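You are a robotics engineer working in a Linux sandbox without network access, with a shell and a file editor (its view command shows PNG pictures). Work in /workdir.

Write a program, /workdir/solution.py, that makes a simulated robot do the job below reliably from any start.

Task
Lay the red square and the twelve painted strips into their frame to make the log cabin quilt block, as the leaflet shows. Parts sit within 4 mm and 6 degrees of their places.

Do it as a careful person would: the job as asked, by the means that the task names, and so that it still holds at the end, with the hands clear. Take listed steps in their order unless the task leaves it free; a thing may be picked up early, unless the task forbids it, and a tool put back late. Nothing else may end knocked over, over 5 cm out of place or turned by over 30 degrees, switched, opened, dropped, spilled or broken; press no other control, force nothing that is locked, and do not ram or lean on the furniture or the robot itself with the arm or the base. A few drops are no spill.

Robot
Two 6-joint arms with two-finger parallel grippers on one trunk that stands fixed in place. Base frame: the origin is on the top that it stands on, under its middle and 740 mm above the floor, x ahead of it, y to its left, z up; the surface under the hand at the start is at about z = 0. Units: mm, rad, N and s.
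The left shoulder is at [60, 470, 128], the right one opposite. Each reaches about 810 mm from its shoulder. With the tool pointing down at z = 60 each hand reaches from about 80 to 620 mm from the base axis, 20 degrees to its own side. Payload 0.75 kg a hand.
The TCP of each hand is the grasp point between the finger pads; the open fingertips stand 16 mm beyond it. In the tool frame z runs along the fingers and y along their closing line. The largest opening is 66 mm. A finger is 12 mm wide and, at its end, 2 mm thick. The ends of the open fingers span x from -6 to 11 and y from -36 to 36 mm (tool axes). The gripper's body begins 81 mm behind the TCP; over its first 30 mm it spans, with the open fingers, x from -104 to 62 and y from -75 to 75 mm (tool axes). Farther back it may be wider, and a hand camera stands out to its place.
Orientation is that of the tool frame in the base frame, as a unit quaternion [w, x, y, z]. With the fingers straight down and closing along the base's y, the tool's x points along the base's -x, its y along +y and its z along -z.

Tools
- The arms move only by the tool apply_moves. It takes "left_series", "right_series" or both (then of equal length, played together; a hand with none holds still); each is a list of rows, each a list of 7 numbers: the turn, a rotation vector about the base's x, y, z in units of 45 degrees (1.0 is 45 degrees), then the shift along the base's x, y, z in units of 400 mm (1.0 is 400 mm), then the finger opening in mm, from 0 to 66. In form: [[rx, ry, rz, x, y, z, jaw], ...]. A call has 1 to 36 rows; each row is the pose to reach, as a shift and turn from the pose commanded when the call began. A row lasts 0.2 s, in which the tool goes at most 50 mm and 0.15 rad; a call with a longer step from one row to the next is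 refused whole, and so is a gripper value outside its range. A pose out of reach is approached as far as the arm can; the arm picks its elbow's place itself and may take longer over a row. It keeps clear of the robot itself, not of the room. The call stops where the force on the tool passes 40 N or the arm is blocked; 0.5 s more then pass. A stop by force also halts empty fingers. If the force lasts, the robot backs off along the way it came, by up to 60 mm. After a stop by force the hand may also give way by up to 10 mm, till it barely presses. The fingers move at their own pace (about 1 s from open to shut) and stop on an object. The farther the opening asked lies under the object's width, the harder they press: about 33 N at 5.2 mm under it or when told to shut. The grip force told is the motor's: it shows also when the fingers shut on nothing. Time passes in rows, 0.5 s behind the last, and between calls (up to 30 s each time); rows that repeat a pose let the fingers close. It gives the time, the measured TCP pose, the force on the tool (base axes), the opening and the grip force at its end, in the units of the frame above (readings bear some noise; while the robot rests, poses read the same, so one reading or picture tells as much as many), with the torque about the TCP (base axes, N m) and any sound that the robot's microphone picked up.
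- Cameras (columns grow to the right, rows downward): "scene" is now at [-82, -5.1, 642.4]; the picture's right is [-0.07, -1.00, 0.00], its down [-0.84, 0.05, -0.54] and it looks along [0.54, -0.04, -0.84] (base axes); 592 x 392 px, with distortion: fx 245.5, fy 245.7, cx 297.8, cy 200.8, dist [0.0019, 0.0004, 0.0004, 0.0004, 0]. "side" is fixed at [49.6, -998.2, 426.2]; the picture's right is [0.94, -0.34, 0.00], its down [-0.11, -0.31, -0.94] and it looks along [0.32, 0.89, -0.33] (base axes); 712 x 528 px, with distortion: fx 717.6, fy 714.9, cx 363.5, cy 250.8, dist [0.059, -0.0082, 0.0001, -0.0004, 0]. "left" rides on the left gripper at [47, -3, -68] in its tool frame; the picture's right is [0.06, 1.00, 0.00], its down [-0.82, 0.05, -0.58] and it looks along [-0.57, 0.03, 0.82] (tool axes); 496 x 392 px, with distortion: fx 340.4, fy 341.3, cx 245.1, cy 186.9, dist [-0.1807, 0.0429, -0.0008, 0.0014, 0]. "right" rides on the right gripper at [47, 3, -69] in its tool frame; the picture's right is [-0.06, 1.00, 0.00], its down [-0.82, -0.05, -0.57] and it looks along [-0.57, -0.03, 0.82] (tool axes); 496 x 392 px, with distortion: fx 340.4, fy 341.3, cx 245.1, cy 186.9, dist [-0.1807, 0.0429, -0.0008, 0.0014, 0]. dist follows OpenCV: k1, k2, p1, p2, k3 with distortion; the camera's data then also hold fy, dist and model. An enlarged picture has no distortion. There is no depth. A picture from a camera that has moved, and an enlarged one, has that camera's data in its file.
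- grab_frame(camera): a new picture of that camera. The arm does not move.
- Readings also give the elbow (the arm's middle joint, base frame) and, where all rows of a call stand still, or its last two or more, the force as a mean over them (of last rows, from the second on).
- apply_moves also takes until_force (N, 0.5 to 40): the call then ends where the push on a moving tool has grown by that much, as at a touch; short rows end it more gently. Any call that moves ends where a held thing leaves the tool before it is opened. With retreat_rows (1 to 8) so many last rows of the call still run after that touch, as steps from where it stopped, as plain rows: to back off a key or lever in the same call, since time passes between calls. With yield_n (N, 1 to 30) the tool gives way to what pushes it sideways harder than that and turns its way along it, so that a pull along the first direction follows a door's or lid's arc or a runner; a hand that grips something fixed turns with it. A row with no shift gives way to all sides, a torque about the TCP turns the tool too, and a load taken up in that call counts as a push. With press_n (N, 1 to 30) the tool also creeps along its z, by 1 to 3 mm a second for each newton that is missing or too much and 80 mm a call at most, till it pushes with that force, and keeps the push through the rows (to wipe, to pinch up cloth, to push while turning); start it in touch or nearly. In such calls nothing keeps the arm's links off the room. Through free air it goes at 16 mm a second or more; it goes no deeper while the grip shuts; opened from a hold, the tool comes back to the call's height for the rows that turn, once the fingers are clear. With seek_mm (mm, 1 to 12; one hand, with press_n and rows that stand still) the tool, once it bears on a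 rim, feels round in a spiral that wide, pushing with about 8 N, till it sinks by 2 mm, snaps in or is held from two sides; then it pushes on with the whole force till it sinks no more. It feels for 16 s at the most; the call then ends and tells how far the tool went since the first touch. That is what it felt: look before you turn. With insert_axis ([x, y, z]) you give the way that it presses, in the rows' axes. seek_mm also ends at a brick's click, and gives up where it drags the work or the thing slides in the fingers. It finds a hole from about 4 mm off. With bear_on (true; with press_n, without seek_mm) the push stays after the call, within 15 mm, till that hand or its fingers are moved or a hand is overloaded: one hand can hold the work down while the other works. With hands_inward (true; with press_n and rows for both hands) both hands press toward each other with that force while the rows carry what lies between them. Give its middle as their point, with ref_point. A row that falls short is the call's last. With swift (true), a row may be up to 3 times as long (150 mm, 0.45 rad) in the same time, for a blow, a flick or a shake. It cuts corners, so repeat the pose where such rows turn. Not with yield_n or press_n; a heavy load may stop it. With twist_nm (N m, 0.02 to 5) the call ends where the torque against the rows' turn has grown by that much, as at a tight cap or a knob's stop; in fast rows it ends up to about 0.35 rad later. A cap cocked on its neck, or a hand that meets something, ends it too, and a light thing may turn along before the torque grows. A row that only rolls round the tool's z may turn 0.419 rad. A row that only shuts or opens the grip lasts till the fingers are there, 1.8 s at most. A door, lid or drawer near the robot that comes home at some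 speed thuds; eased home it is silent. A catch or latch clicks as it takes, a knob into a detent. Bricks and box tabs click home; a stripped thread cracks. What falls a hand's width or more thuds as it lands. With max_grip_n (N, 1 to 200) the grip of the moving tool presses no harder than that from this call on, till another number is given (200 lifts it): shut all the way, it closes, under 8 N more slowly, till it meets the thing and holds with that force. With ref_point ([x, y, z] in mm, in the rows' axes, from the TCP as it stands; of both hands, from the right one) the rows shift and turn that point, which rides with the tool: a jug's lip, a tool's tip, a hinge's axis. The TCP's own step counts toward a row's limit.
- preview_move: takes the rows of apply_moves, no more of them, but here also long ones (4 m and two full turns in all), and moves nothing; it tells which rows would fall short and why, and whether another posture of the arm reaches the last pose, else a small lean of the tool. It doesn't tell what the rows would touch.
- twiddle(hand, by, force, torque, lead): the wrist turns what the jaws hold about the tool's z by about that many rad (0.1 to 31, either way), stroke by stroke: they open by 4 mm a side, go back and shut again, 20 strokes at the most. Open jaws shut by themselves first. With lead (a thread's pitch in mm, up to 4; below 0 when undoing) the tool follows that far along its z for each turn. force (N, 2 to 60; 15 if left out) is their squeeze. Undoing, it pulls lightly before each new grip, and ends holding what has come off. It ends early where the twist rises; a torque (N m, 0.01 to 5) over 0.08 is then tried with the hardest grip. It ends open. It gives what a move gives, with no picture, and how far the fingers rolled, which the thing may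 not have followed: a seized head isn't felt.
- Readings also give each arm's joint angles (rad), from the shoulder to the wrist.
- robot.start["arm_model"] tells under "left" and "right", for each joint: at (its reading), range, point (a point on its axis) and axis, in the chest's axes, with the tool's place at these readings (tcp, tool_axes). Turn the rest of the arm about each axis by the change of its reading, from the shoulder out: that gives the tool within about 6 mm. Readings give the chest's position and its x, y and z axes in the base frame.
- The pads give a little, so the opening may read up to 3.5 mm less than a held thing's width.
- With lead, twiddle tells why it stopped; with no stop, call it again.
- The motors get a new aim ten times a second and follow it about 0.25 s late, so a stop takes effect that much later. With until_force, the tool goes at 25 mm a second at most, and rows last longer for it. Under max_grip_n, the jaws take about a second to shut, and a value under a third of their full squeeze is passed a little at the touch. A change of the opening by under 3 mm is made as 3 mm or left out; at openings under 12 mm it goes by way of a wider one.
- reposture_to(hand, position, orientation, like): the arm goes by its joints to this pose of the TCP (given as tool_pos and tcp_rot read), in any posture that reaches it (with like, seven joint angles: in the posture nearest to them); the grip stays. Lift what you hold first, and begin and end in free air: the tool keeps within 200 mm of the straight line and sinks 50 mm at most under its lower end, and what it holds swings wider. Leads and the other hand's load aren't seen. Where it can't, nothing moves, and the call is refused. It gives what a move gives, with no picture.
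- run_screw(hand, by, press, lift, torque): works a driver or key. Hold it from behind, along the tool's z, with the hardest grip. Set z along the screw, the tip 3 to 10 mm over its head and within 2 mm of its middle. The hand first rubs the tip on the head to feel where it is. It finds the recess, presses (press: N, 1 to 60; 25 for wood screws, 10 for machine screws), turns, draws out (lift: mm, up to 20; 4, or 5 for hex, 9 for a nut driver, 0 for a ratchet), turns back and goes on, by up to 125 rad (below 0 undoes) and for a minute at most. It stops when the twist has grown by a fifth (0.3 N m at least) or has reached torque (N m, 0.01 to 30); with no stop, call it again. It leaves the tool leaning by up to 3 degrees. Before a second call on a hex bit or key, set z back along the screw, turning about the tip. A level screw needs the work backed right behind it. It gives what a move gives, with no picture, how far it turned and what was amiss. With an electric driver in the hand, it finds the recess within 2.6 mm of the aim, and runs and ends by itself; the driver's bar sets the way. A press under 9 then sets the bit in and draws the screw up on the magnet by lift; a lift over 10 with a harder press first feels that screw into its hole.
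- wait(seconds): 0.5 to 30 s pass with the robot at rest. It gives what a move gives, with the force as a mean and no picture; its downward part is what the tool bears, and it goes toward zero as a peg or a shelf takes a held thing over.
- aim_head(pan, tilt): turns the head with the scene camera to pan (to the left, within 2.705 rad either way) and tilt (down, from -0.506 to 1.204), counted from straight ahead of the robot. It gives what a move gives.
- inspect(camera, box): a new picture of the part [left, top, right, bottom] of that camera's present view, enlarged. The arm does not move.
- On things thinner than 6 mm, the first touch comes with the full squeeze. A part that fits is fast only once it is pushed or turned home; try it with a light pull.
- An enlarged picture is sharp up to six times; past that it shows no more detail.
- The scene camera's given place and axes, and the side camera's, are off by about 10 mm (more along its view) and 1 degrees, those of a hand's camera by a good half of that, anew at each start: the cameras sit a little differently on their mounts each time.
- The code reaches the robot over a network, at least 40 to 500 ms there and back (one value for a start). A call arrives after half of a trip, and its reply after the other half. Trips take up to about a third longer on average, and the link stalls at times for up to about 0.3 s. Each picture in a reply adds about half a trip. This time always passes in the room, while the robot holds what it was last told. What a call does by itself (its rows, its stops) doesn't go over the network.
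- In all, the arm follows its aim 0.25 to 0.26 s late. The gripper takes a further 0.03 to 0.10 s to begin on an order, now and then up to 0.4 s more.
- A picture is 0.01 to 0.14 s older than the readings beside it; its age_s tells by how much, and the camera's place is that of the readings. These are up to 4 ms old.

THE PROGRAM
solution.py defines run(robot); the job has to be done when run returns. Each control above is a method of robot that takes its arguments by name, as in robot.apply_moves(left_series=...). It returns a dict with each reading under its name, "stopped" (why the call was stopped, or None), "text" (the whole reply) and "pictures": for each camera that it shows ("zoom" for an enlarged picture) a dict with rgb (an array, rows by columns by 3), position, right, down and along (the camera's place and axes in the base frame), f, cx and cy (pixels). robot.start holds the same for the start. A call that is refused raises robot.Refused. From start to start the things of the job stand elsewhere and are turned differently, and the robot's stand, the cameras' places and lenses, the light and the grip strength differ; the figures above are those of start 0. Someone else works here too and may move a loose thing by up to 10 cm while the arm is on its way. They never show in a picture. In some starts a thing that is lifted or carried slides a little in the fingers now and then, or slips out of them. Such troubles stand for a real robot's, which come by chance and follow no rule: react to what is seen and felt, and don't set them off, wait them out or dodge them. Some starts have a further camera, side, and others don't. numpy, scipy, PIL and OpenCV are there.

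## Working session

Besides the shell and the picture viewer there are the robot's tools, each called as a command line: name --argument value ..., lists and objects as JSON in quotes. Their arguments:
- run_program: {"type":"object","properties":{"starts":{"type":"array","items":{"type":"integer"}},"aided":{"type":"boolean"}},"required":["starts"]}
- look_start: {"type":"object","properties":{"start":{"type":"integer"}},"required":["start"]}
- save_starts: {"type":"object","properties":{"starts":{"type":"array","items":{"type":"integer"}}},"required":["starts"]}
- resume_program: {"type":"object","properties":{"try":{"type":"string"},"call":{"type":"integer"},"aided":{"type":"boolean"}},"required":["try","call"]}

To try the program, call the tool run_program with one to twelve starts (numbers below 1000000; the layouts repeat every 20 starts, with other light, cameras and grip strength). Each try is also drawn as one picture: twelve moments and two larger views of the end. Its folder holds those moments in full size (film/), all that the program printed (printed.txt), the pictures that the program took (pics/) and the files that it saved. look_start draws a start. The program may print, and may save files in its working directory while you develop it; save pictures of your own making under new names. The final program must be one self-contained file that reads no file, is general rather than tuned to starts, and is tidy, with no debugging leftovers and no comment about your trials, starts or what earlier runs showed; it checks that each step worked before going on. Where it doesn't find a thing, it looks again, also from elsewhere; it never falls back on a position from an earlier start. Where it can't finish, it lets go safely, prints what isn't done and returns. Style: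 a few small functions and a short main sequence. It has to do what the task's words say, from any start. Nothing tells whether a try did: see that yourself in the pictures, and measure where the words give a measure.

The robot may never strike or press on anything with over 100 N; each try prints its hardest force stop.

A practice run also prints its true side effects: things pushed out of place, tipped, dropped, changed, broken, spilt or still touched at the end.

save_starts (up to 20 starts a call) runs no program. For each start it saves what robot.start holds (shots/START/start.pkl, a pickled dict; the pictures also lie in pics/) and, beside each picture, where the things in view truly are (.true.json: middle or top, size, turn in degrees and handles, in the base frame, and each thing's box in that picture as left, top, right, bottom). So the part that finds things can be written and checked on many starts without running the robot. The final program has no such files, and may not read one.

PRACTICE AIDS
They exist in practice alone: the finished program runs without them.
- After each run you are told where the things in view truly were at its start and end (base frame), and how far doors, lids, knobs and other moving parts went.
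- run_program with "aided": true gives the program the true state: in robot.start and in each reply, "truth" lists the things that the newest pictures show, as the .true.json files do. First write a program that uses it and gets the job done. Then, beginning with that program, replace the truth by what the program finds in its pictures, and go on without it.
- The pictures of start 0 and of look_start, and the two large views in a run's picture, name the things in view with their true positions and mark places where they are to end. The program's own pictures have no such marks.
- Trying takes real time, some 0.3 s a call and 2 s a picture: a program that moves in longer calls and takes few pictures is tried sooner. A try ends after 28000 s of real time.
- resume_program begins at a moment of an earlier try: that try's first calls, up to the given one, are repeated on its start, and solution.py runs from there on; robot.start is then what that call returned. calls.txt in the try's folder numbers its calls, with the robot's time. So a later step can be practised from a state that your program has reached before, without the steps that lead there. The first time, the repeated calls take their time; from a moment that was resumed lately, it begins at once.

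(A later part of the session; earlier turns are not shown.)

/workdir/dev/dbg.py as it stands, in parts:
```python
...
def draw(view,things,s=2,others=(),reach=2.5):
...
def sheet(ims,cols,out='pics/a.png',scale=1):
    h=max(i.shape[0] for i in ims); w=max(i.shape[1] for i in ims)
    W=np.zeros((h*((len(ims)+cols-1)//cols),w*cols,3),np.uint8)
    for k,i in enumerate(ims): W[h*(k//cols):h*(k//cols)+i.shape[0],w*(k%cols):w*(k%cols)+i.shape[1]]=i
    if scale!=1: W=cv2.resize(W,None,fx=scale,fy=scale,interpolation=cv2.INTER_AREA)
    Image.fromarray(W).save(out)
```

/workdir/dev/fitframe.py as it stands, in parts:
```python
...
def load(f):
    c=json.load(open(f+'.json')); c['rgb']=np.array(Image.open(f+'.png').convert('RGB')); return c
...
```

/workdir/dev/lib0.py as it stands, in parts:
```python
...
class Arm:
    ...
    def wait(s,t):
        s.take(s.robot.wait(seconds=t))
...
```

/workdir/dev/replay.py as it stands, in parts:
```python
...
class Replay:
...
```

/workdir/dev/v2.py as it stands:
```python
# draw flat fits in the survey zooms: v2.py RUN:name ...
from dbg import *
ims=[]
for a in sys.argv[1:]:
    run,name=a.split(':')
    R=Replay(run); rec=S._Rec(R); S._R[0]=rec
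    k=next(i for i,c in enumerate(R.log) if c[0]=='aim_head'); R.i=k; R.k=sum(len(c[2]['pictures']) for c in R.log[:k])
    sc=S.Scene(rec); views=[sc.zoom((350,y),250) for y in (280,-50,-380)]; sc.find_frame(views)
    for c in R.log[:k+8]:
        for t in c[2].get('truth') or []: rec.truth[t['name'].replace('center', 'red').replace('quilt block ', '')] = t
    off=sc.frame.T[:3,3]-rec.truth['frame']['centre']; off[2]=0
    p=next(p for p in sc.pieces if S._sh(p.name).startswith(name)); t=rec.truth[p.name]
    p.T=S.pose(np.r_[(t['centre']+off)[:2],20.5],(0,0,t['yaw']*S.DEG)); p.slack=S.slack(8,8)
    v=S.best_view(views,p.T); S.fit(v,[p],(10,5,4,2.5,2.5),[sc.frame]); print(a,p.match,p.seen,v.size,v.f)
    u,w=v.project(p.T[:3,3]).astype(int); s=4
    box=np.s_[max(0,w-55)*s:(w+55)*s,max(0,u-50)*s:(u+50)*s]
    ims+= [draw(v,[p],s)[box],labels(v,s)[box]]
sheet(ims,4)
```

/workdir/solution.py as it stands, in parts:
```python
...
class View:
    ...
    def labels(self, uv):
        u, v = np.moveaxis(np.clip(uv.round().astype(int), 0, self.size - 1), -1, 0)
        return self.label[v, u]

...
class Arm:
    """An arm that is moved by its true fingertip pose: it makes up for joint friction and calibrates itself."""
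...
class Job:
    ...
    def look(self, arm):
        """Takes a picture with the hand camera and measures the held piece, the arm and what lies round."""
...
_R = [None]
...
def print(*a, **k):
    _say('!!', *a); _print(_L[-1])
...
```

run_program --starts '[15,201,205,206,208,211,217,207,209,202]' --aided true

```text
start 15: the program ran to its end; ended at 746 s after 398 calls; force stops 0; side effects: none; picture: runs/013_start15/film.png
truly, at the start (base frame, mm): quilt block frame middle [411.0, -83.0, 23.0], turned 82.0 degrees; center square middle [181.0, 57.0, 19.0], turned 81.0 degrees; short cream strip middle [225.0, -259.0, 21.0], turned 64.0 degrees; long cream strip middle [235.0, 195.0, 21.0], turned 28.0 degrees; short teal strip middle [234.0, -333.0, 21.0], turned -180.0 degrees; long teal strip middle [438.0, -536.0, 19.0], turned -123.0 degrees; short yellow strip middle [509.0, 75.0, 21.0], turned -156.0 degrees; long yellow strip middle [508.0, -230.0, 21.0], turned -179.0 degrees; short blue strip middle [435.0, 135.0, 21.0], turned -178.0 degrees; long blue strip middle [489.0, -379.0, 21.0], turned 178.0 degrees; short pink strip middle [506.0, 241.0, 21.0], turned 28.0 degrees; long pink strip middle [419.0, -319.0, 21.0], turned -11.0 degrees; short purple strip middle [328.0, 274.0, 21.0], turned -88.0 degrees; long purple strip middle [405.0, -425.0, 21.0], turned 179.0 degrees; barn quilt project board middle [375.0, -90.0, 7.0], turned -90.0 degrees; red cloth weight middle [663.0, 238.0, 50.0], turned 90.0 degrees
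truly, at the end (base frame, mm): quilt block frame middle [411.0, -83.0, 23.0], turned 82.0 degrees; center square middle [411.0, -84.0, 32.0], turned 82.0 degrees; short cream strip middle [407.0, -116.0, 32.0], turned -8.0 degrees; long cream strip middle [442.0, -99.0, 32.0], turned -98.0 degrees; short teal strip middle [427.0, -53.0, 32.0], turned 172.0 degrees; long teal strip middle [379.0, -79.0, 32.0], turned -98.0 degrees; short yellow strip middle [404.0, -138.0, 32.0], turned 172.0 degrees; long yellow strip middle [464.0, -102.0, 32.0], turned -98.0 degrees; short blue strip middle [430.0, -31.0, 32.0], turned -8.0 degrees; long blue strip middle [357.0, -77.0, 32.0], turned -98.0 degrees; short pink strip middle [401.0, -160.0, 32.0], turned 172.0 degrees; long pink strip middle [486.0, -105.0, 32.0], turned 82.0 degrees; short purple strip middle [433.0, -9.0, 32.0], turned 172.0 degrees; long purple strip middle [336.0, -73.0, 32.0], turned -98.0 degrees; dress form middle [650.0, 620.0, 424.0], turned to -0.0 degrees (shut 0.0, open 360.0)
truly, parts that move: dress form turns from 0 (shut) to 360 (open) degrees: -0 at the start, -0 to -0 on the way, -0 at the end
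[131] !! NUDGE 2.4 [-21.7 -34.8] [-1. 0.]
[162] !! NUDGE 3.6 [-34.9 43.7] [-0. 1.]
[190] !! NUDGE 2.7 [-43.7 -1.6] [-1. 0.]
[340] !! NUDGE 2.6 [76.3 65.7] [0. 1.]
[398] !! The block is laid.

start 201: the program ran to its end; ended at 1482 s after 695 calls; force stops 0; side effects: none; picture: runs/013_start201/film.png
truly, at the start (base frame, mm): quilt block frame middle [314.0, 34.0, 23.0], turned 4.0 degrees; center square middle [204.0, 218.0, 21.0], turned 32.0 degrees; short cream strip middle [192.0, -183.0, 21.0], turned -22.0 degrees; long cream strip middle [230.0, 366.0, 21.0], turned -128.0 degrees; short teal strip middle [246.0, -303.0, 21.0], turned -179.0 degrees; long teal strip middle [483.0, -422.0, 21.0], turned -131.0 degrees; short yellow strip middle [435.0, 180.0, 21.0], turned 178.0 degrees; long yellow strip middle [380.0, -165.0, 21.0], turned 165.0 degrees; short blue strip middle [435.0, 235.0, 21.0], turned -178.0 degrees; long blue strip middle [341.0, -451.0, 11.0], turned -2.0 degrees; short pink strip middle [440.0, 290.0, 21.0], turned -179.0 degrees; long pink strip middle [450.0, -215.0, 21.0], turned 179.0 degrees; short purple strip middle [489.0, 375.0, 21.0], turned 175.0 degrees; long purple strip middle [492.0, -328.0, 21.0], turned -175.0 degrees; barn quilt project board middle [375.0, 10.0, 7.0], turned -90.0 degrees; red cloth weight middle [663.0, 338.0, 50.0], turned 90.0 degrees
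truly, at the end (base frame, mm): quilt block frame middle [314.0, 34.0, 23.0], turned 4.0 degrees; center square middle [314.0, 34.0, 32.0], turned 5.0 degrees; short cream strip middle [317.0, 1.0, 32.0], turned 5.0 degrees; long cream strip middle [348.0, 25.0, 32.0], turned 95.0 degrees; short teal strip middle [323.0, 67.0, 32.0], turned 5.0 degrees; long teal strip middle [282.0, 31.0, 32.0], turned -85.0 degrees; short yellow strip middle [319.0, -21.0, 32.0], turned -175.0 degrees; long yellow strip middle [370.0, 27.0, 32.0], turned -85.0 degrees; short blue strip middle [321.0, 89.0, 32.0], turned -175.0 degrees; long blue strip middle [260.0, 29.0, 32.0], turned 95.0 degrees; short pink strip middle [321.0, -43.0, 32.0], turned -176.0 degrees; long pink strip middle [392.0, 29.0, 32.0], turned 94.0 degrees; short purple strip middle [320.0, 111.0, 32.0], turned -176.0 degrees; long purple strip middle [238.0, 28.0, 32.0], turned -86.0 degrees; loom shuttle middle [630.0, -693.0, 109.0], turned -90.0 degrees; red cloth weight middle [663.0, 338.0, 50.0], turned 90.0 degrees
[64] !! NUDGE 2.8 [21.7 -33.2] [1. -0.]
[136] !! NUDGE 3.4 [-43.7 13.7] [-1. 0.]
[165] !! NUDGE 4.4 [3.6 -65.7] [-0. -1.]
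[204] !! the frame has moved
[224] !! the frame has moved
[244] !! the frame has moved
[264] !! the frame has moved
[284] !! the frame has moved
[304] !! the frame has moved
[324] !! the frame has moved
[346] !! the frame has moved
[367] !! the frame has moved
[389] !! the frame has moved
[412] !! the frame has moved
[433] !! the frame has moved
[454] !! the frame has moved
[474] !! the frame has moved
[494] !! the frame has moved
[514] !! the frame has moved
[602] !! NUDGE 3.0 [-54.2 65.7] [-0. 1.]
[640] !! the left arm stopped: stopped in row 6 (left hand): the held thing left the tool; the commanded pose is now the measured one
[695] !! The block is laid.

start 205: the program ran to its end; ended at 853 s after 481 calls; force stops 0; side effects: none; picture: runs/013_start205/film.png
truly, at the start (base frame, mm): quilt block frame middle [390.0, -90.0, 23.0], turned 90.0 degrees; center square middle [241.0, 88.0, 21.0], turned 131.0 degrees; short cream strip middle [237.0, -123.0, 21.0], turned 129.0 degrees; long cream strip middle [205.0, 166.0, 21.0], turned 43.0 degrees; short teal strip middle [186.0, -285.0, 21.0], turned 160.0 degrees; long teal strip middle [430.0, -539.0, 18.0], turned 147.0 degrees; short yellow strip middle [378.0, 59.0, 21.0], turned -174.0 degrees; long yellow strip middle [435.0, -260.0, 21.0], turned 180.0 degrees; short blue strip middle [463.0, 267.0, 21.0], turned 125.0 degrees; long blue strip middle [440.0, -370.0, 21.0], turned -178.0 degrees; short pink strip middle [549.0, -90.0, 21.0], turned 82.0 degrees; long pink strip middle [450.0, -315.0, 21.0], turned 179.0 degrees; short purple strip middle [316.0, 288.0, 21.0], turned 180.0 degrees; long purple strip middle [405.0, -425.0, 21.0], turned 179.0 degrees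; barn quilt project board middle [375.0, -90.0, 7.0], turned -90.0 degrees; red cloth weight middle [663.0, 238.0, 50.0], turned 90.0 degrees
truly, at the end (base frame, mm): quilt block frame middle [391.0, -89.0, 23.0], turned 90.0 degrees; center square middle [391.0, -90.0, 32.0], turned 180.0 degrees; short cream strip middle [391.0, -123.0, 32.0], turned 0.0 degrees; long cream strip middle [424.0, -101.0, 32.0], turned 90.0 degrees; short teal strip middle [402.0, -57.0, 32.0], turned 180.0 degrees; long teal strip middle [358.0, -90.0, 32.0], turned -90.0 degrees; short yellow strip middle [391.0, -145.0, 32.0], turned 180.0 degrees; long yellow strip middle [446.0, -101.0, 32.0], turned -90.0 degrees; short blue strip middle [403.0, -35.0, 32.0], turned 0.0 degrees; long blue strip middle [337.0, -90.0, 32.0], turned -90.0 degrees; short pink strip middle [391.0, -167.0, 32.0], turned 180.0 degrees; long pink strip middle [468.0, -101.0, 32.0], turned -90.0 degrees; short purple strip middle [403.0, -12.0, 32.0], turned 180.0 degrees; long purple strip middle [314.0, -88.0, 32.0], turned -90.0 degrees; dress form middle [650.0, 620.0, 424.0], turned to -0.0 degrees (shut 0.0, open 360.0)
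truly, parts that move: dress form turns from 0 (shut) to 360 (open) degrees: -0 at the start, -0 to -0 on the way, -0 at the end
[50] !! NUDGE 2.8 [21.7 3.1] [1. -0.]
[108] !! the right arm stopped: stopped in row 4 (right hand): the held thing left the tool; the commanded pose is now the measured one
[136] !! NUDGE 2.5 [-21.7 -32.1] [-1. 0.]
[166] !! NUDGE 2.5 [13.2 43.7] [-0. 1.]
[200] !! NUDGE 2.7 [-33.8 43.7] [0. 1.]
[212] !! NUDGE 2.7 [-34. -43.7] [-0. -1.]
[249] !! NUDGE 3.9 [29.7 -65.7] [-0. -1.]
[311] !! NUDGE 2.7 [-43.7 -0.2] [-1. 0.]
[322] !! NUDGE 2.5 [65.7 56.7] [1. -0.]
[335] !! NUDGE 2.5 [27.3 65.7] [0. 1.]
[415] !! NUDGE 3.5 [76.5 65.7] [0. 1.]
[447] !! NUDGE 3.2 [-65.7 76.5] [-1. 0.]
[481] !! The block is laid.

start 206: the program ran to its end; ended at 1090 s after 498 calls; force stops 0; side effects: none; picture: runs/013_start206/film.png
truly, at the start (base frame, mm): quilt block frame middle [390.0, -90.0, 23.0], turned 90.0 degrees; center square middle [252.0, 243.0, 21.0], turned -114.0 degrees; short cream strip middle [214.0, -288.0, 21.0], turned -122.0 degrees; long cream strip middle [197.0, 61.0, 21.0], turned -63.0 degrees; short teal strip middle [244.0, -392.0, 21.0], turned 53.0 degrees; long teal strip middle [380.0, -514.0, 21.0], turned 84.0 degrees; short yellow strip middle [507.0, 41.0, 21.0], turned -1.0 degrees; long yellow strip middle [435.0, -260.0, 21.0], turned 180.0 degrees; short blue strip middle [435.0, 135.0, 21.0], turned -178.0 degrees; long blue strip middle [433.0, -380.0, 21.0], turned -1.0 degrees; short pink strip middle [391.0, 232.0, 21.0], turned -170.0 degrees; long pink strip middle [442.0, -533.0, 20.0], turned 79.0 degrees; short purple strip middle [341.0, 354.0, 20.0], turned -90.0 degrees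; long purple strip middle [323.0, -392.0, 21.0], turned 78.0 degrees; barn quilt project board middle [375.0, -90.0, 7.0], turned -90.0 degrees; log cabin leaflet middle [696.0, -118.0, 133.0], turned -90.0 degrees
truly, at the end (base frame, mm): quilt block frame middle [390.0, -90.0, 23.0], turned 90.0 degrees; center square middle [391.0, -91.0, 32.0], turned 0.0 degrees; short cream strip middle [390.0, -124.0, 32.0], turned 180.0 degrees; long cream strip middle [423.0, -102.0, 32.0], turned -90.0 degrees; short teal strip middle [402.0, -58.0, 32.0], turned 0.0 degrees; long teal strip middle [358.0, -91.0, 32.0], turned -90.0 degrees; short yellow strip middle [391.0, -146.0, 32.0], turned 180.0 degrees; long yellow strip middle [446.0, -102.0, 32.0], turned -90.0 degrees; short blue strip middle [402.0, -36.0, 32.0], turned 0.0 degrees; long blue strip middle [336.0, -90.0, 32.0], turned 90.0 degrees; short pink strip middle [391.0, -167.0, 32.0], turned 0.0 degrees; long pink strip middle [468.0, -102.0, 32.0], turned 90.0 degrees; short purple strip middle [402.0, -13.0, 32.0], turned 180.0 degrees; long purple strip middle [314.0, -90.0, 32.0], turned 90.0 degrees; dress form middle [650.0, 620.0, 424.0], turned to -0.0 degrees (shut 0.0, open 360.0); barn quilt project board middle [375.0, -90.0, 7.0], turned -90.0 degrees
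truly, parts that move: dress form turns from 0 (shut) to 360 (open) degrees: -0 at the start, -0 to -0 on the way, -0 at the end
[93] !! NUDGE 2.6 [-21.7 -34.5] [-1. 0.]
[105] !! NUDGE 2.6 [-21.7 2. ] [-1. 0.]
[119] !! NUDGE 2.6 [43.7 -18.4] [1. -0.]
[174] !! NUDGE 3.9 [-35.9 -43.7] [-0. -1.]
[185] !! NUDGE 3.1 [-43.7 -1. ] [-1. 0.]
[197] !! NUDGE 2.9 [43.7 -13.8] [1. -0.]
[209] !! NUDGE 2.6 [31.5 -43.7] [-0. -1.]
[258] !! NUDGE 2.8 [-29.9 -65.7] [-0. -1.]
[309] !! NUDGE 2.8 [-43.7 56.2] [-1. 0.]
[394] !! NUDGE 9.1 [82.2 -87.7] [-0. -1.]
[498] !! The block is laid.

start 208: the program ran to its end; ended at 1130 s after 528 calls; force stops 1, the hardest at 52 N; side effects: none; picture: runs/013_start208/film.png
truly, at the start (base frame, mm): quilt block frame middle [390.0, -90.0, 23.0], turned 90.0 degrees; center square middle [298.0, 146.0, 21.0], turned -35.0 degrees; short cream strip middle [231.0, -283.0, 21.0], turned -164.0 degrees; long cream strip middle [230.0, -44.0, 21.0], turned 109.0 degrees; short teal strip middle [190.0, -340.0, 21.0], turned 169.0 degrees; long teal strip middle [445.0, -535.0, 19.0], turned 141.0 degrees; short yellow strip middle [420.0, 62.0, 21.0], turned 160.0 degrees; long yellow strip middle [340.0, -301.0, 21.0], turned -100.0 degrees; short blue strip middle [435.0, 135.0, 21.0], turned -178.0 degrees; long blue strip middle [440.0, -370.0, 21.0], turned -178.0 degrees; short pink strip middle [413.0, 223.0, 21.0], turned -24.0 degrees; long pink strip middle [450.0, -315.0, 21.0], turned 179.0 degrees; short purple strip middle [395.0, 300.0, 21.0], turned -180.0 degrees; long purple strip middle [333.0, -451.0, 21.0], turned 6.0 degrees; barn quilt project board middle [375.0, -90.0, 7.0], turned -90.0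 degrees; red cloth weight middle [663.0, 238.0, 50.0], turned 90.0 degrees
truly, at the end (base frame, mm): quilt block frame middle [379.0, -109.0, 23.0], turned 91.0 degrees; center square middle [379.0, -109.0, 32.0], turned 90.0 degrees; short cream strip middle [379.0, -142.0, 32.0], turned -180.0 degrees; long cream strip middle [412.0, -120.0, 32.0], turned 90.0 degrees; short teal strip middle [390.0, -76.0, 32.0], turned -179.0 degrees; long teal strip middle [346.0, -109.0, 32.0], turned -90.0 degrees; short yellow strip middle [380.0, -164.0, 32.0], turned 0.0 degrees; long yellow strip middle [434.0, -119.0, 32.0], turned -89.0 degrees; short blue strip middle [390.0, -54.0, 32.0], turned 1.0 degrees; long blue strip middle [325.0, -110.0, 32.0], turned -89.0 degrees; short pink strip middle [380.0, -186.0, 32.0], turned -179.0 degrees; long pink strip middle [456.0, -119.0, 32.0], turned -89.0 degrees; short purple strip middle [390.0, -32.0, 32.0], turned 1.0 degrees; long purple strip middle [302.0, -109.0, 32.0], turned 90.0 degrees; dress form middle [650.0, 620.0, 424.0], turned to -0.0 degrees (shut 0.0, open 360.0)
truly, parts that move: dress form turns from 0 (shut) to 360 (open) degrees: -0 at the start, -0 to -0 on the way, -0 at the end
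[66] !! NUDGE 3.8 [21.7 -32.8] [1. -0.]
[117] !! NUDGE 4.2 [12.4 43.7] [0. 1.]
[127] !! NUDGE 3.6 [34. -43.7] [-0. -1.]
[215] !! NUDGE 4.5 [24.4 -65.7] [-0. -1.]
[252] !! the left arm stopped: stopped in row 8 (left hand): the held thing left the tool; the commanded pose is now the measured one
[268] !! the left arm stopped: stopped in row 6 (left hand): the held thing left the tool; the commanded pose is now the measured one
[283] !! the left arm stopped: stopped in row 19 (left hand): the held thing left the tool; the commanded pose is now the measured one
[334] !! NUDGE 2.9 [-54.6 65.7] [-0. 1.]
[390] !! the right arm stopped: stopped in row 6 (right hand): the held thing left the tool; the commanded pose is now the measured one
[416] !! NUDGE 3.3 [77.1 65.7] [0. 1.]
[418] !! the right arm stopped: stopped in row 9 (right hand): the force on the tool passed its limit at 52 N (the readings are from after the stop); the commanded pose is now the measured one
[426] !! NUDGE 4.6 [77.3 65.7] [0. 1.]
[438] !! NUDGE 3.8 [-58.1 65.7] [-0. 1.]
[449] !! NUDGE 3.6 [11. 65.7] [-0. 1.]
[460] !! NUDGE 3.5 [-65.7 -2. ] [-1. 0.]
[496] !! NUDGE 2.6 [-65.7 77.2] [-1. 0.]
[528] !! The block is laid.

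start 211: the program ran to its end; ended at 808 s after 434 calls; force stops 0; side effects: none; picture: runs/013_start211/film.png
truly, at the start (base frame, mm): quilt block frame middle [424.0, -116.0, 23.0], turned 174.0 degrees; center square middle [222.0, 70.0, 21.0], turned -15.0 degrees; short cream strip middle [190.0, -76.0, 21.0], turned 86.0 degrees; long cream strip middle [225.0, 255.0, 21.0], turned -139.0 degrees; short teal strip middle [216.0, -214.0, 21.0], turned 40.0 degrees; long teal strip middle [527.0, -441.0, 21.0], turned 103.0 degrees; short yellow strip middle [397.0, 57.0, 21.0], turned -135.0 degrees; long yellow strip middle [376.0, -275.0, 21.0], turned 10.0 degrees; short blue strip middle [449.0, 193.0, 21.0], turned 132.0 degrees; long blue strip middle [345.0, -374.0, 21.0], turned -168.0 degrees; short pink strip middle [535.0, 183.0, 21.0], turned -105.0 degrees; long pink strip middle [420.0, -542.0, 16.0], turned -11.0 degrees; short purple strip middle [327.0, 333.0, 21.0], turned -117.0 degrees; long purple strip middle [405.0, -425.0, 21.0], turned 179.0 degrees; barn quilt project board middle [375.0, -90.0, 7.0], turned -90.0 degrees; red cloth weight middle [663.0, 238.0, 50.0], turned 90.0 degrees
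truly, at the end (base frame, mm): quilt block frame middle [424.0, -123.0, 23.0], turned 173.0 degrees; center square middle [424.0, -124.0, 32.0], turned -7.0 degrees; short cream strip middle [420.0, -156.0, 32.0], turned -7.0 degrees; long cream strip middle [456.0, -139.0, 32.0], turned -97.0 degrees; short teal strip middle [440.0, -93.0, 32.0], turned -7.0 degrees; long teal strip middle [392.0, -120.0, 32.0], turned -97.0 degrees; short yellow strip middle [418.0, -178.0, 32.0], turned 173.0 degrees; long yellow strip middle [478.0, -141.0, 32.0], turned 83.0 degrees; short blue strip middle [443.0, -70.0, 32.0], turned -7.0 degrees; long blue strip middle [370.0, -117.0, 32.0], turned -97.0 degrees; short pink strip middle [415.0, -200.0, 32.0], turned 173.0 degrees; long pink strip middle [500.0, -143.0, 32.0], turned 83.0 degrees; short purple strip middle [445.0, -47.0, 32.0], turned 173.0 degrees; long purple strip middle [348.0, -114.0, 32.0], turned -97.0 degrees; dress form middle [650.0, 620.0, 424.0], turned to -0.0 degrees (shut 0.0, open 360.0)
truly, parts that move: dress form turns from 0 (shut) to 360 (open) degrees: -0 at the start, -0 to -0 on the way, -0 at the end
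[70] !! NUDGE 3.1 [0.9 21.7] [0. 1.]
[80] !! NUDGE 2.5 [1. -43.7] [-0. -1.]
[127] !! NUDGE 5.0 [-21.7 -2. ] [-1. 0.]
[156] !! NUDGE 4.9 [11.2 43.7] [-0. 1.]
[207] !! NUDGE 2.7 [-33.6 43.7] [-0. 1.]
[293] !! NUDGE 5.2 [-65.7 41.2] [-1. 0.]
[360] !! NUDGE 4.0 [-65.7 -0.3] [-1. 0.]
[370] !! NUDGE 3.6 [-65.7 -77.5] [-1. 0.]
[404] !! NUDGE 6.5 [-65.7 33.4] [-1. 0.]
[434] !! The block is laid.

start 217: the program ran to its end; ended at 660 s after 370 calls; force stops 0; side effects: none; picture: runs/013_start217/film.png
truly, at the start (base frame, mm): quilt block frame middle [390.0, 10.0, 23.0], turned 90.0 degrees; center square middle [220.0, 322.0, 21.0], turned -130.0 degrees; short cream strip middle [245.0, -117.0, 21.0], turned 129.0 degrees; long cream strip middle [217.0, 216.0, 21.0], turned 93.0 degrees; short teal strip middle [186.0, -54.0, 21.0], turned -109.0 degrees; long teal strip middle [321.0, -328.0, 21.0], turned -146.0 degrees; short yellow strip middle [528.0, 34.0, 21.0], turned -76.0 degrees; long yellow strip middle [381.0, -154.0, 21.0], turned -169.0 degrees; short blue strip middle [435.0, 235.0, 21.0], turned -178.0 degrees; long blue strip middle [469.0, -303.0, 21.0], turned -176.0 degrees; short pink strip middle [440.0, 290.0, 21.0], turned -179.0 degrees; long pink strip middle [410.0, -223.0, 21.0], turned -178.0 degrees; short purple strip middle [395.0, 400.0, 21.0], turned -180.0 degrees; long purple strip middle [452.0, -440.0, 17.0], turned -10.0 degrees; barn quilt project board middle [375.0, 10.0, 7.0], turned -90.0 degrees; red cloth weight middle [663.0, 338.0, 50.0], turned 90.0 degrees
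truly, at the end (base frame, mm): quilt block frame middle [390.0, 10.0, 23.0], turned 90.0 degrees; center square middle [390.0, 10.0, 32.0], turned -180.0 degrees; short cream strip middle [390.0, -23.0, 32.0], turned 0.0 degrees; long cream strip middle [423.0, -1.0, 32.0], turned 90.0 degrees; short teal strip middle [401.0, 42.0, 32.0], turned 0.0 degrees; long teal strip middle [357.0, 9.0, 32.0], turned -90.0 degrees; short yellow strip middle [391.0, -45.0, 32.0], turned 0.0 degrees; long yellow strip middle [445.0, -1.0, 32.0], turned 90.0 degrees; short blue strip middle [401.0, 64.0, 32.0], turned -180.0 degrees; long blue strip middle [336.0, 9.0, 32.0], turned -90.0 degrees; short pink strip middle [391.0, -67.0, 32.0], turned 0.0 degrees; long pink strip middle [467.0, -2.0, 32.0], turned -90.0 degrees; short purple strip middle [402.0, 86.0, 32.0], turned -180.0 degrees; long purple strip middle [313.0, 10.0, 32.0], turned 90.0 degrees; loom shuttle middle [630.0, -693.0, 109.0], turned -90.0 degrees
[38] !! the frame has moved
[87] !! NUDGE 4.7 [21.7 -33.8] [1. -0.]
[138] !! NUDGE 2.7 [43.7 33.1] [1. -0.]
[193] !! NUDGE 5.0 [28.9 -65.7] [-0. -1.]
[203] !! NUDGE 3.2 [13.2 43.7] [0. 1.]
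[236] !! NUDGE 2.5 [55.6 -65.7] [-0. -1.]
[370] !! The block is laid.

start 207: the program ran to its end; ended at 769 s after 367 calls; force stops 0; side effects: none; picture: runs/013_start207/film.png
truly, at the start (base frame, mm): quilt block frame middle [426.0, -121.0, 23.0], turned -94.0 degrees; center square middle [206.0, 96.0, 21.0], turned 58.0 degrees; short cream strip middle [271.0, -133.0, 21.0], turned 91.0 degrees; long cream strip middle [219.0, 189.0, 21.0], turned -75.0 degrees; short teal strip middle [311.0, -445.0, 21.0], turned 75.0 degrees; long teal strip middle [471.0, -492.0, 21.0], turned 9.0 degrees; short yellow strip middle [416.0, 37.0, 21.0], turned 1.0 degrees; long yellow strip middle [435.0, -260.0, 21.0], turned 180.0 degrees; short blue strip middle [435.0, 135.0, 21.0], turned -178.0 degrees; long blue strip middle [440.0, -370.0, 21.0], turned -178.0 degrees; short pink strip middle [401.0, 215.0, 21.0], turned 13.0 degrees; long pink strip middle [450.0, -315.0, 21.0], turned 179.0 degrees; short purple strip middle [395.0, 300.0, 21.0], turned -180.0 degrees; long purple strip middle [462.0, -439.0, 21.0], turned -8.0 degrees; barn quilt project board middle [375.0, -90.0, 7.0], turned -90.0 degrees; red cloth weight middle [663.0, 238.0, 50.0], turned 90.0 degrees
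truly, at the end (base frame, mm): quilt block frame middle [426.0, -121.0, 23.0], turned -94.0 degrees; center square middle [426.0, -121.0, 32.0], turned -94.0 degrees; short cream strip middle [424.0, -154.0, 32.0], turned -4.0 degrees; long cream strip middle [458.0, -134.0, 32.0], turned -94.0 degrees; short teal strip middle [439.0, -89.0, 32.0], turned -4.0 degrees; long teal strip middle [393.0, -119.0, 32.0], turned 86.0 degrees; short yellow strip middle [423.0, -176.0, 32.0], turned 176.0 degrees; long yellow strip middle [480.0, -136.0, 32.0], turned -94.0 degrees; short blue strip middle [441.0, -67.0, 32.0], turned -4.0 degrees; long blue strip middle [372.0, -117.0, 32.0], turned -94.0 degrees; short pink strip middle [422.0, -198.0, 32.0], turned 176.0 degrees; long pink strip middle [503.0, -136.0, 32.0], turned -94.0 degrees; short purple strip middle [443.0, -44.0, 32.0], turned -4.0 degrees; long purple strip middle [350.0, -116.0, 32.0], turned 86.0 degrees; dress form middle [650.0, 620.0, 424.0], turned to -0.0 degrees (shut 0.0, open 360.0)
truly, parts that move: dress form turns from 0 (shut) to 360 (open) degrees: -0 at the start, -0 to -0 on the way, -0 at the end
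[69] !! NUDGE 3.3 [-6.2 -43.7] [-0. -1.]
[260] !! NUDGE 5.7 [-65.7 25.3] [-1. 0.]
[367] !! The block is laid.

start 209: the program ran to its end; ended at 1701 s after 566 calls; force stops 0; side effects: none; picture: runs/013_start209/film.png
truly, at the start (base frame, mm): quilt block frame middle [428.0, -17.0, 23.0], turned -175.0 degrees; center square middle [204.0, 106.0, 21.0], turned 119.0 degrees; short cream strip middle [233.0, -186.0, 21.0], turned -171.0 degrees; long cream strip middle [199.0, 208.0, 21.0], turned 68.0 degrees; short teal strip middle [230.0, -115.0, 21.0], turned -73.0 degrees; long teal strip middle [399.0, -473.0, 21.0], turned -118.0 degrees; short yellow strip middle [316.0, 169.0, 21.0], turned 32.0 degrees; long yellow strip middle [436.0, -193.0, 21.0], turned 176.0 degrees; short blue strip middle [435.0, 185.0, 21.0], turned -178.0 degrees; long blue strip middle [440.0, -320.0, 21.0], turned -178.0 degrees; short pink strip middle [378.0, 301.0, 21.0], turned -6.0 degrees; long pink strip middle [450.0, -265.0, 21.0], turned 179.0 degrees; short purple strip middle [395.0, 350.0, 21.0], turned -180.0 degrees; long purple strip middle [405.0, -375.0, 21.0], turned 179.0 degrees; barn quilt project board middle [375.0, -40.0, 7.0], turned -90.0 degrees; red cloth weight middle [663.0, 288.0, 50.0], turned 90.0 degrees
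truly, at the end (base frame, mm): quilt block frame middle [428.0, -17.0, 23.0], turned -175.0 degrees; center square middle [428.0, -18.0, 32.0], turned 94.0 degrees; short cream strip middle [233.0, -186.0, 21.0], turned -171.0 degrees; long cream strip middle [199.0, 208.0, 21.0], turned 68.0 degrees; short teal strip middle [230.0, -115.0, 21.0], turned -73.0 degrees; long teal strip middle [399.0, -473.0, 21.0], turned -118.0 degrees; short yellow strip middle [316.0, 169.0, 21.0], turned 32.0 degrees; long yellow strip middle [436.0, -193.0, 21.0], turned 176.0 degrees; short blue strip middle [435.0, 185.0, 21.0], turned -178.0 degrees; long blue strip middle [440.0, -320.0, 21.0], turned -178.0 degrees; short pink strip middle [378.0, 301.0, 21.0], turned -6.0 degrees; long pink strip middle [450.0, -265.0, 21.0], turned 179.0 degrees; short purple strip middle [395.0, 350.0, 21.0], turned -180.0 degrees; long purple strip middle [405.0, -375.0, 21.0], turned 179.0 degrees; red cloth weight middle [663.0, 288.0, 50.0], turned 90.0 degrees
[55] !! the short cream strip is out of reach
[70] !! the short cream strip is out of reach
[85] !! the short cream strip is out of reach
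[100] !! the short cream strip is out of reach
[115] !! the short cream strip is out of reach
[130] !! the short cream strip is out of reach
[145] !! the short cream strip is out of reach
[160] !! the short cream strip is out of reach
[175] !! the short cream strip is out of reach
[190] !! the short cream strip is out of reach
[205] !! the short cream strip is out of reach
[220] !! the short cream strip is out of reach
[235] !! the short cream strip is out of reach
[250] !! the short cream strip is out of reach
[265] !! the short cream strip is out of reach
[280] !! the short cream strip is out of reach
[295] !! the short cream strip is out of reach
[310] !! the short cream strip is out of reach
[325] !! the short cream strip is out of reach
[340] !! the short cream strip is out of reach
[355] !! the short cream strip is out of reach
[370] !! the short cream strip is out of reach
[385] !! the short cream strip is out of reach
[400] !! the short cream strip is out of reach
[415] !! the short cream strip is out of reach
[430] !! the short cream strip is out of reach
[445] !! the short cream strip is out of reach
[460] !! the short cream strip is out of reach
[475] !! the short cream strip is out of reach
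[490] !! the short cream strip is out of reach
[505] !! the short cream strip is out of reach
[520] !! the short cream strip is out of reach
[535] !! the short cream strip is out of reach
[550] !! the short cream strip is out of reach
[566] !! Not in place: short cream strip, long cream strip, short teal strip, long teal strip, short yellow strip, long yellow strip, short blue strip, long blue strip, short pink strip, long pink strip, short purple strip, long purple strip

start 202: the program ran to its end; ended at 777 s after 423 calls; force stops 0; side effects: none; picture: runs/013_start202/film.png
truly, at the start (base frame, mm): quilt block frame middle [390.0, -90.0, 23.0], turned 90.0 degrees; center square middle [220.0, 40.0, 21.0], turned 160.0 degrees; short cream strip middle [213.0, -166.0, 21.0], turned -38.0 degrees; long cream strip middle [196.0, 157.0, 21.0], turned -84.0 degrees; short teal strip middle [314.0, -367.0, 21.0], turned 107.0 degrees; long teal strip middle [458.0, -500.0, 21.0], turned 53.0 degrees; short yellow strip middle [364.0, 63.0, 21.0], turned -2.0 degrees; long yellow strip middle [388.0, -258.0, 21.0], turned -1.0 degrees; short blue strip middle [481.0, 233.0, 21.0], turned -1.0 degrees; long blue strip middle [533.0, -178.0, 21.0], turned -78.0 degrees; short pink strip middle [454.0, 146.0, 21.0], turned -22.0 degrees; long pink strip middle [450.0, -315.0, 21.0], turned 179.0 degrees; short purple strip middle [377.0, 289.0, 21.0], turned -178.0 degrees; long purple strip middle [471.0, -372.0, 21.0], turned -1.0 degrees; barn quilt project board middle [375.0, -90.0, 7.0], turned -90.0 degrees; red cloth weight middle [663.0, 238.0, 50.0], turned 90.0 degrees
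truly, at the end (base frame, mm): quilt block frame middle [391.0, -93.0, 23.0], turned 90.0 degrees; center square middle [392.0, -94.0, 32.0], turned 90.0 degrees; short cream strip middle [391.0, -127.0, 32.0], turned 180.0 degrees; long cream strip middle [424.0, -105.0, 32.0], turned -90.0 degrees; short teal strip middle [403.0, -62.0, 32.0], turned 0.0 degrees; long teal strip middle [358.0, -94.0, 32.0], turned 90.0 degrees; short yellow strip middle [391.0, -149.0, 32.0], turned 180.0 degrees; long yellow strip middle [446.0, -105.0, 32.0], turned 90.0 degrees; short blue strip middle [402.0, -39.0, 32.0], turned 180.0 degrees; long blue strip middle [337.0, -93.0, 32.0], turned -90.0 degrees; short pink strip middle [391.0, -171.0, 32.0], turned 180.0 degrees; long pink strip middle [468.0, -105.0, 32.0], turned -90.0 degrees; short purple strip middle [403.0, -16.0, 32.0], turned 179.0 degrees; long purple strip middle [314.0, -93.0, 32.0], turned 90.0 degrees; dress form middle [650.0, 620.0, 424.0], turned to -0.0 degrees (shut 0.0, open 360.0)
truly, parts that move: dress form turns from 0 (shut) to 360 (open) degrees: -0 at the start, -0 to -0 on the way, -0 at the end
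[152] !! NUDGE 3.5 [6.6 -65.7] [-0. -1.]
[163] !! NUDGE 2.5 [14.4 43.7] [0. 1.]
[220] !! NUDGE 5.9 [-17.2 -65.7] [-0. -1.]
[231] !! NUDGE 3.6 [21.7 65.7] [-0. 1.]
[262] !! NUDGE 2.5 [-54.7 65.7] [-0. 1.]
[330] !! NUDGE 5.0 [-65.7 -3.7] [-1. 0.]
[342] !! NUDGE 3.4 [77.2 65.7] [-0. 1.]
[380] !! NUDGE 5.5 [-65.7 77.3] [-1. 0.]
[391] !! NUDGE 2.9 [-65.7 -77.6] [-1. 0.]
[423] !! The block is laid.
```

```bash
cd /workdir; cat > dev/lg.sh <<'E'
#!/bin/sh
# lg.sh RUN from to [width]
grep -v survey runs/$1/log.txt | awk -F'[][]' -v a=$2 -v b=$3 '$2>=a && $2<=b' | cut -c1-${4:-220}
E
chmod +x dev/lg.sh; dev/lg.sh 013_start208 410 426 420; sed -n '412,420p' runs/013_start208/calls.txt; echo; dev/lg.sh 013_start201 196 204; echo; dev/lg.sh 013_start217 28 38;  grep survey runs/013_start209/log.txt | sed -n '1,3p;15,17p'
```

```text
[410] sight right True at [473. -94.3 42.5] innov [0.2 0. 0.2 -0. 0. -0.1] fix [0.2 0. 0.2 -0. 0. -0.1] frame:43/0.86 red s:14/0.88 scre:12/0.80 lcre:37/0.95 stea:0/0.00 ltea:0/0.00 syel:10/1.00 lyel:31/0.63 sblu:15/0.94
[410] hold [1.3 -0. -2.2] rot [0. 0.5 -0. ] m 74/0.91 w 20.6
[411] move right [464.9 -93.9 41.3] n 1 err [0.1 -0.3 -1.5 0.1 -0.1 -0.2] F-2
[412] jaw 25.1 25.5
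[416] BLOCK frame [388.7 -86.1 24. ] 0.2 tilt 0 m0.98 red(-0.2,-0.1,-0d m72)=0,1 scre(0.7,-0.8,-0d m98)=0,-1 lcre(-0.5,-0.9,0d m100)=-1,0 stea(-0.1,-0.0,-1d m95)=0,0 ltea(0.8,0.4,0d m95)=1,0 syel(1.0,-0.8,-0d m100)=1,-1 lyel(-0.6,-1.5,-0d m100)=-1,-1 sblu(-1.9,0.4,0d m91)=-1,1 lblu(1.8,0.3,0d m96)=2,1 spin(1.1,-0.7,-0d m96)=1,-1 lpin(-3.1,0.1,0d m100)=-3,0
[416] !! NUDGE 3.3 [77.1 65.7] [0. 1.]
[418] !! the right arm stopped: stopped in row 9 (right hand): the force on the tool passed its limit at 52 N (the readings are from after the stop); the commanded pose is now the measured one
[426] BLOCK frame [377.2 -101.7 24. ] 0.8 tilt 0 m0.96 red(-4.5,-1.0,0d m70)=-3,0 scre(3.0,0.3,0d m96)=3,-0 lcre(0.8,-3.3,0d m100)=1,-3 stea(-0.4,2.3,2d m100)=1,3 ltea(2.2,3.3,1d m97)=3,3 syel(2.5,0.1,0d m94)=2,-0 lyel(-1.2,-0.3,-0d m98)=-1,1 sblu(0.7,3.5,-0d m98)=2,4 lblu(3.4,3.0,0d m100)=4,3 spin(1.5,0.6,-0d m92)=1,-0 lpin(-4.4,0.3,-0d m99)=-5,1
[426] !! NUDGE 4.6 [77.3 65.7] [0. 1.]
412 876.4 s apply_moves
413 878.4 s apply_moves
414 880.3 s apply_moves
415 885.6 s apply_moves
416 886.0 s inspect
417 894.7 s apply_moves
418 897.6 s apply_moves
419 899.5 s apply_moves
420 907.6 s apply_moves

[197] sight left True at [440.9 237.9 74.6] innov [-0.2 0. 0.6 0. 0. 0. ] fix [-0.1 0. 0.3 0. 0. 0. ] sblu:57/1.00 spin:97/0.98 spur:15/0.94
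[199] sight left True at [441.2 236.7 36.5] innov [-0.1 -0.2 0.4 -0. -0. 0. ] fix [-0.1 -0.1 0.3 -0. 0. -0. ] sblu:59/0.98 spin:33/0.87 spur:5/0.71
[200] move left [442.1 237.1 21. ] n 1 err [0.4 -0.2 0.3 0.1 -0.2 -0.1] F2
[201] jaw 0 20.5
[202] PICKED left sblu [442.1 237.1 20.5] 2.1 tilt 0 m0.98 grip [0. 0. 0.5] lean 0 roll 0 hold [-0.1 -0. 0.6]
[204] sight left True at [325.2 98.8 73.7] innov [0.2 -0.1 -0.1 0.1 -0.1 -0. ] fix [0.2 -0. -0.1 0. -0. -0. ] frame:24/0.56 red s:10/0.38 scre:5/1.00 lcre:12/0.63 stea:17/0.53 lyel:8/0.38 spin:29/0.83 spur:13/1.00
[204] hold [1.7 0. 3.6] rot [-0. 1. 0.] m 51/0.86 w 20.5
[204] !! the frame has moved

[29] sight left True at [228.7 319.7 74. ] innov [0. 3.5 -2.3 0.2 -0. 0.2] fix [-0.1 0.3 -0.2 0.1 0.1 0.1] frame:55/0.98 red s:70/0.97 lcre:5/1.00 sblu:122/0.98 spin:113/0.97 spur:9/0.90
[31] sight left True at [229. 316.5 36.5] innov [-0.3 0.4 -0.6 0.1 0.1 0. ] fix [-0.1 0.2 -0.3 0.1 0.1 0. ] frame:2/1.00 red s:60/0.91 lcre:0/0.00 sblu:22/1.00 spin:40/0.83
[32] move left [228.8 317. 21. ] n 1 err [-0.4 -0.6 -0.3 -0.1 0.2 -0.2] F3
[33] jaw 0 42.5
[34] PICKED left red s [228.8 317. 20.5] -41.3 tilt 0 m0.91 grip [0. 0. 0.5] lean 0 roll 0 hold [-0.2 0. 0. ]
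[36] sight left True at [393.5 1.6 73.4] innov [0. -0.2 -0.2 -0.1 -0. 0. ] fix [0.1 -0.2 -0.1 -0.1 -0. 0. ] frame:91/0.66 scre:0/0.00 lyel:126/0.92 lpin:137/0.75
[36] hold [-0.1 -0. -0.2] rot [-0. 0.8 0. ] m 67/0.79 w 42.5
[38] sight left True at [393.9 1.1 50.6] innov [-0.1 0.1 -0.1 -0.1 0. -0. ] fix [-0.1 0. -0. -0. 0. -0. ] frame:53/0.53 scre:0/0.00 lyel:101/0.74 lpin:14/0.24
[38] hold [0.1 -0. -0.4] rot [-0. 1.1 0. ] m 64/0.75 w 42.5
[38] !! the frame has moved
[10] survey frame [422.2 -7.1 24. ] 5.6 tilt 0 m1.00 err [-5.8 9.9 1. ]
[10] survey red s [195.8 112.8 20.5] 29.9 tilt 0 m0.99 err [-8.2 6.8 -0.5]
[10] survey scre None
[49] survey frame [422.2 -7.1 24. ] 5.6 tilt 0 m1.00 err [-5.8 9.9 1. ]
[49] survey scre None
[49] survey lcre [188.9 214.4 20.5] 68.9 tilt 0 m1.00 err [-10.1 6.4 -0.5]
```

```bash
cd /workdir; cat > dev/d2.py <<'E'
# d2.py RUN:n,n RUN:n ... draw fits after look() with each run's own code
import sys, importlib.util, subprocess, pickle
if sys.argv[1]=='one':
    run,want=sys.argv[2].split(':'); want=list(map(int,want.split(',')))
    spec=importlib.util.spec_from_file_location('solution',f'/workdir/runs/{run}/solution.py'); m=importlib.util.module_from_spec(spec); sys.modules['solution']=m; spec.loader.exec_module(m)
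    from dbg import *
    ims=[]; old=S.Arm.sight
    def sight(arm,v,things):
        out=old(arm,v,things)
        if S._R[0].n in want: ims.append(draw(v,things)); ims.append(labels(v)); print(run,S._R[0].n,'grey',v.grey)
        return out
    S.Arm.sight=sight; S._print=lambda *a:None
    try: S.run(Replay(run,max(want)+1))
    except Done: pass
    pickle.dump(ims,open(f'/tmp/d2_{run}.pkl','wb'))
else:
    ps=[subprocess.Popen([sys.executable,__file__,'one',a]) for a in sys.argv[1:]]
    [p.wait() for p in ps]
    from dbg import *
    sheet(sum((pickle.load(open(f'/tmp/d2_{a.split(":")[0]}.pkl','rb')) for a in sys.argv[1:]),[]),4,scale=.45)
E
OMP_NUM_THREADS=1 python dev/d2.py 013_start201:202,204 013_start217:36,38
```

```text
013_start217 36 grey [162.7 156.3 145.9]
013_start217 38 grey [162.7 156.3 145.9]
013_start201 204 grey [163.4 159.8 151.4]
```

View /workdir/pics/a.png

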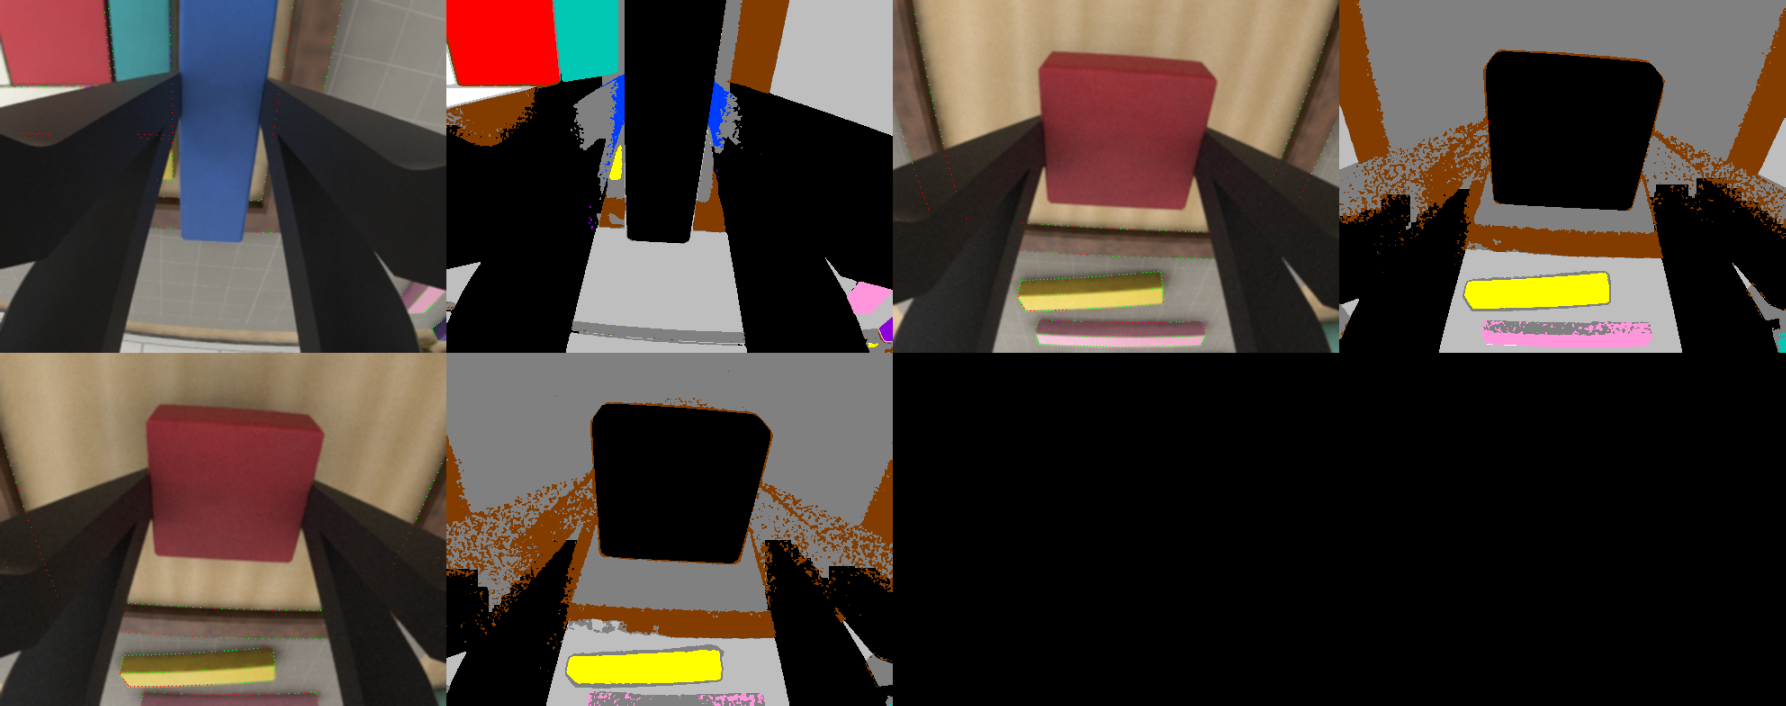

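```bash
cd /workdir; python - <<'E'
import pickle,numpy as np
np.set_printoptions(precision=2,suppress=True,linewidth=200)
d=pickle.load(open('runs/013_start208/rec.pkl','rb'))
for i in range(414,420):
    n,k,r=d['log'][i]
    print(i+1,n,r.get('t'),r.get('right_tool_pos'),r.get('right_tcp_rot'),r.get('right_joint angles'),r.get('right_wrist_force'))
    if i in(416,417):
        rows=np.array(k['right_series']); print(len(rows)); print((rows*[45,45,45,400,400,400,1])[::4].round(0))
print(d['log'][417][2]['text'][:600])
print(np.array(d['start']['arm_model']['right']['range']))
E
dev/lg.sh 013_start209 44 56; ls runs/013_start209/pics | grep zoom.png | head -4
```

```text
415 apply_moves 885.6 [281.5, -479.5, 234.7] [0.008, -0.014, 0.999, -0.031] [0.012, -0.466, 0.0, 2.0, -0.061, 1.593, -0.017] [3.6, 1.0, 0.9]
416 inspect None None None None None
417 apply_moves 894.7 [448.4, -63.8, 108.4] [0.081, 0.987, -0.068, 0.118] [0.908, 0.82, 0.0, 0.714, -0.288, 1.607, -2.107] [-8.2, -11.7, -2.5]
36
[[   0.   -0.    1.   -0.    3.   -0.   66.]
 [  -0.   -0.    7.    6.   18.   -5.   66.]
 [  -2.    1.   20.   19.   50.  -15.   66.]
 [  -4.    2.   40.   38.   98.  -30.   66.]
 [  -7.    3.   64.   62.  157.  -47.   66.]
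 [ -10.    6.   91.   88.  222.  -66.   66.]
 [ -14.    9.  117.  114.  287.  -84.   66.]
 [ -18.   12.  140.  138.  347. -100.   66.]
 [ -22.   15.  159.  157.  395. -113.   66.]]
418 apply_moves 897.6 [412.3, -98.1, 68.7] [0.272, 0.962, 0.023, -0.003] [0.935, 1.077, 0.0, 0.422, -0.367, 2.066, -2.36] [5.2, 7.1, 2.2]
20
[[  -1.    0.    3.    3.    7.   -2.   66.]
 [ -19.   15.    5.  -27.  -30.  -68.   66.]
 [ -42.   35.    6.  -70.  -85. -155.   66.]
 [ -30.   24.    7.  -43.  -49. -124.   66.]
 [  -8.    6.    8.   -2.    7.  -39.   66.]]
419 apply_moves 899.5 [408.0, -101.9, 78.5] [0.286, 0.958, 0.02, -0.017] [0.935, 1.129, 0.0, 0.298, -0.386, 2.176, -2.393] [5.1, 8.4, -2.0]
420 apply_moves 907.6 [286.5, -471.8, 233.9] [0.006, -0.037, 0.999, -0.035] [0.054, -0.445, 0.0, 1.988, -0.07, 1.59, -0.024] [5.0, 0.5, 1.7]
t: 897.6
left_tool_pos: [288.8, 466.8, 234.0]
left_tcp_rot: [0.017, -0.018, 1.0, 0.0]
left_wrist_force: [0.1, -0.2, -0.3]
left_ft_torque: [-0.02, -0.07, 0.02]
left_width: 30.4
left_gripper_force: 0.1
left_joint angles: [0.014, -0.454, 0.0, 1.991, 0.0, 1.569, 0.047]
left_elbow: [-18.2, 471.2, 423.9]
right_tool_pos: [412.3, -98.1, 68.7]
right_tcp_rot: [0.272, 0.962, 0.023, -0.003]
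right_wrist_force: [5.2, 7.1, 2.2]
right_ft_torque: [0.01, 0.04, 0.06]
right_width: 65.1
right_gripper_force: 0.0
right_joint angles: [0.935, 1.077, 0.0, 0.422, -0.367, 2.066, -2.36]
right_elbow: [234.1, -235.1, 218.0]
[[-3.05  3.05]
 [-1.82  1.22]
 [ 0.    0.  ]
 [ 0.03  3.11]
 [-3.05  3.05]
 [-1.83  2.2 ]
 [-3.05  3.05]]
[45] BLOCK frame [422.2 -7.1 24. ] 5.6 tilt 0 m1.00 red(-0.2,-0.4,-1d m98)=-0,-1
[49] BLOCK frame [422.2 -7.1 24. ] 5.6 tilt 0 m1.00 red(-0.2,-0.4,-1d m98)=-0,-1
[51] sight right True at [418.4 -495.3 159.4] innov [-0.2 -0.4 0.4 0. 0. 0. ] fix [-0. -0. 0.1 0. 0. 0. ] ltea:48/1.00 lblu:47/1.00 lpur:103/1.00
[53] sight right True at [397.8 -280.2 159.5] innov [-0.1 0. 0.2 -0.2 0.1 0.1] fix [-0.2 -0.1 -0. -0.1 0.1 0.1] frame:67/1.00 red s:0/0.00 lyel:122/0.99 lblu:89/1.00 lpin:120/1.00 lpur:69/0.99
[55] sight right True at [345.2 -72. 159.3] innov [-0.4 0.2 0. 0.1 -0.1 0. ] fix [-0.1 0.1 0. 0. -0. 0. ] frame:284/0.97 red s:86/0.91 syel:0/0.00 lyel:18/1.00 sblu:130/0.99 spin:57/0.97 spur:70/0.92
[55] !! the short cream strip is out of reach
009_zoom.png
010_zoom.png
011_zoom.png
012_zoom.png
```

```bash
cd /workdir; python dev/v2.py 013_start209:scre 013_start209:lcre
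```

```text
013_start209:scre 1.0 46 [592 393] [623.1 623.1]
013_start209:lcre 1.0 60 [592 393] [582. 582.]
```

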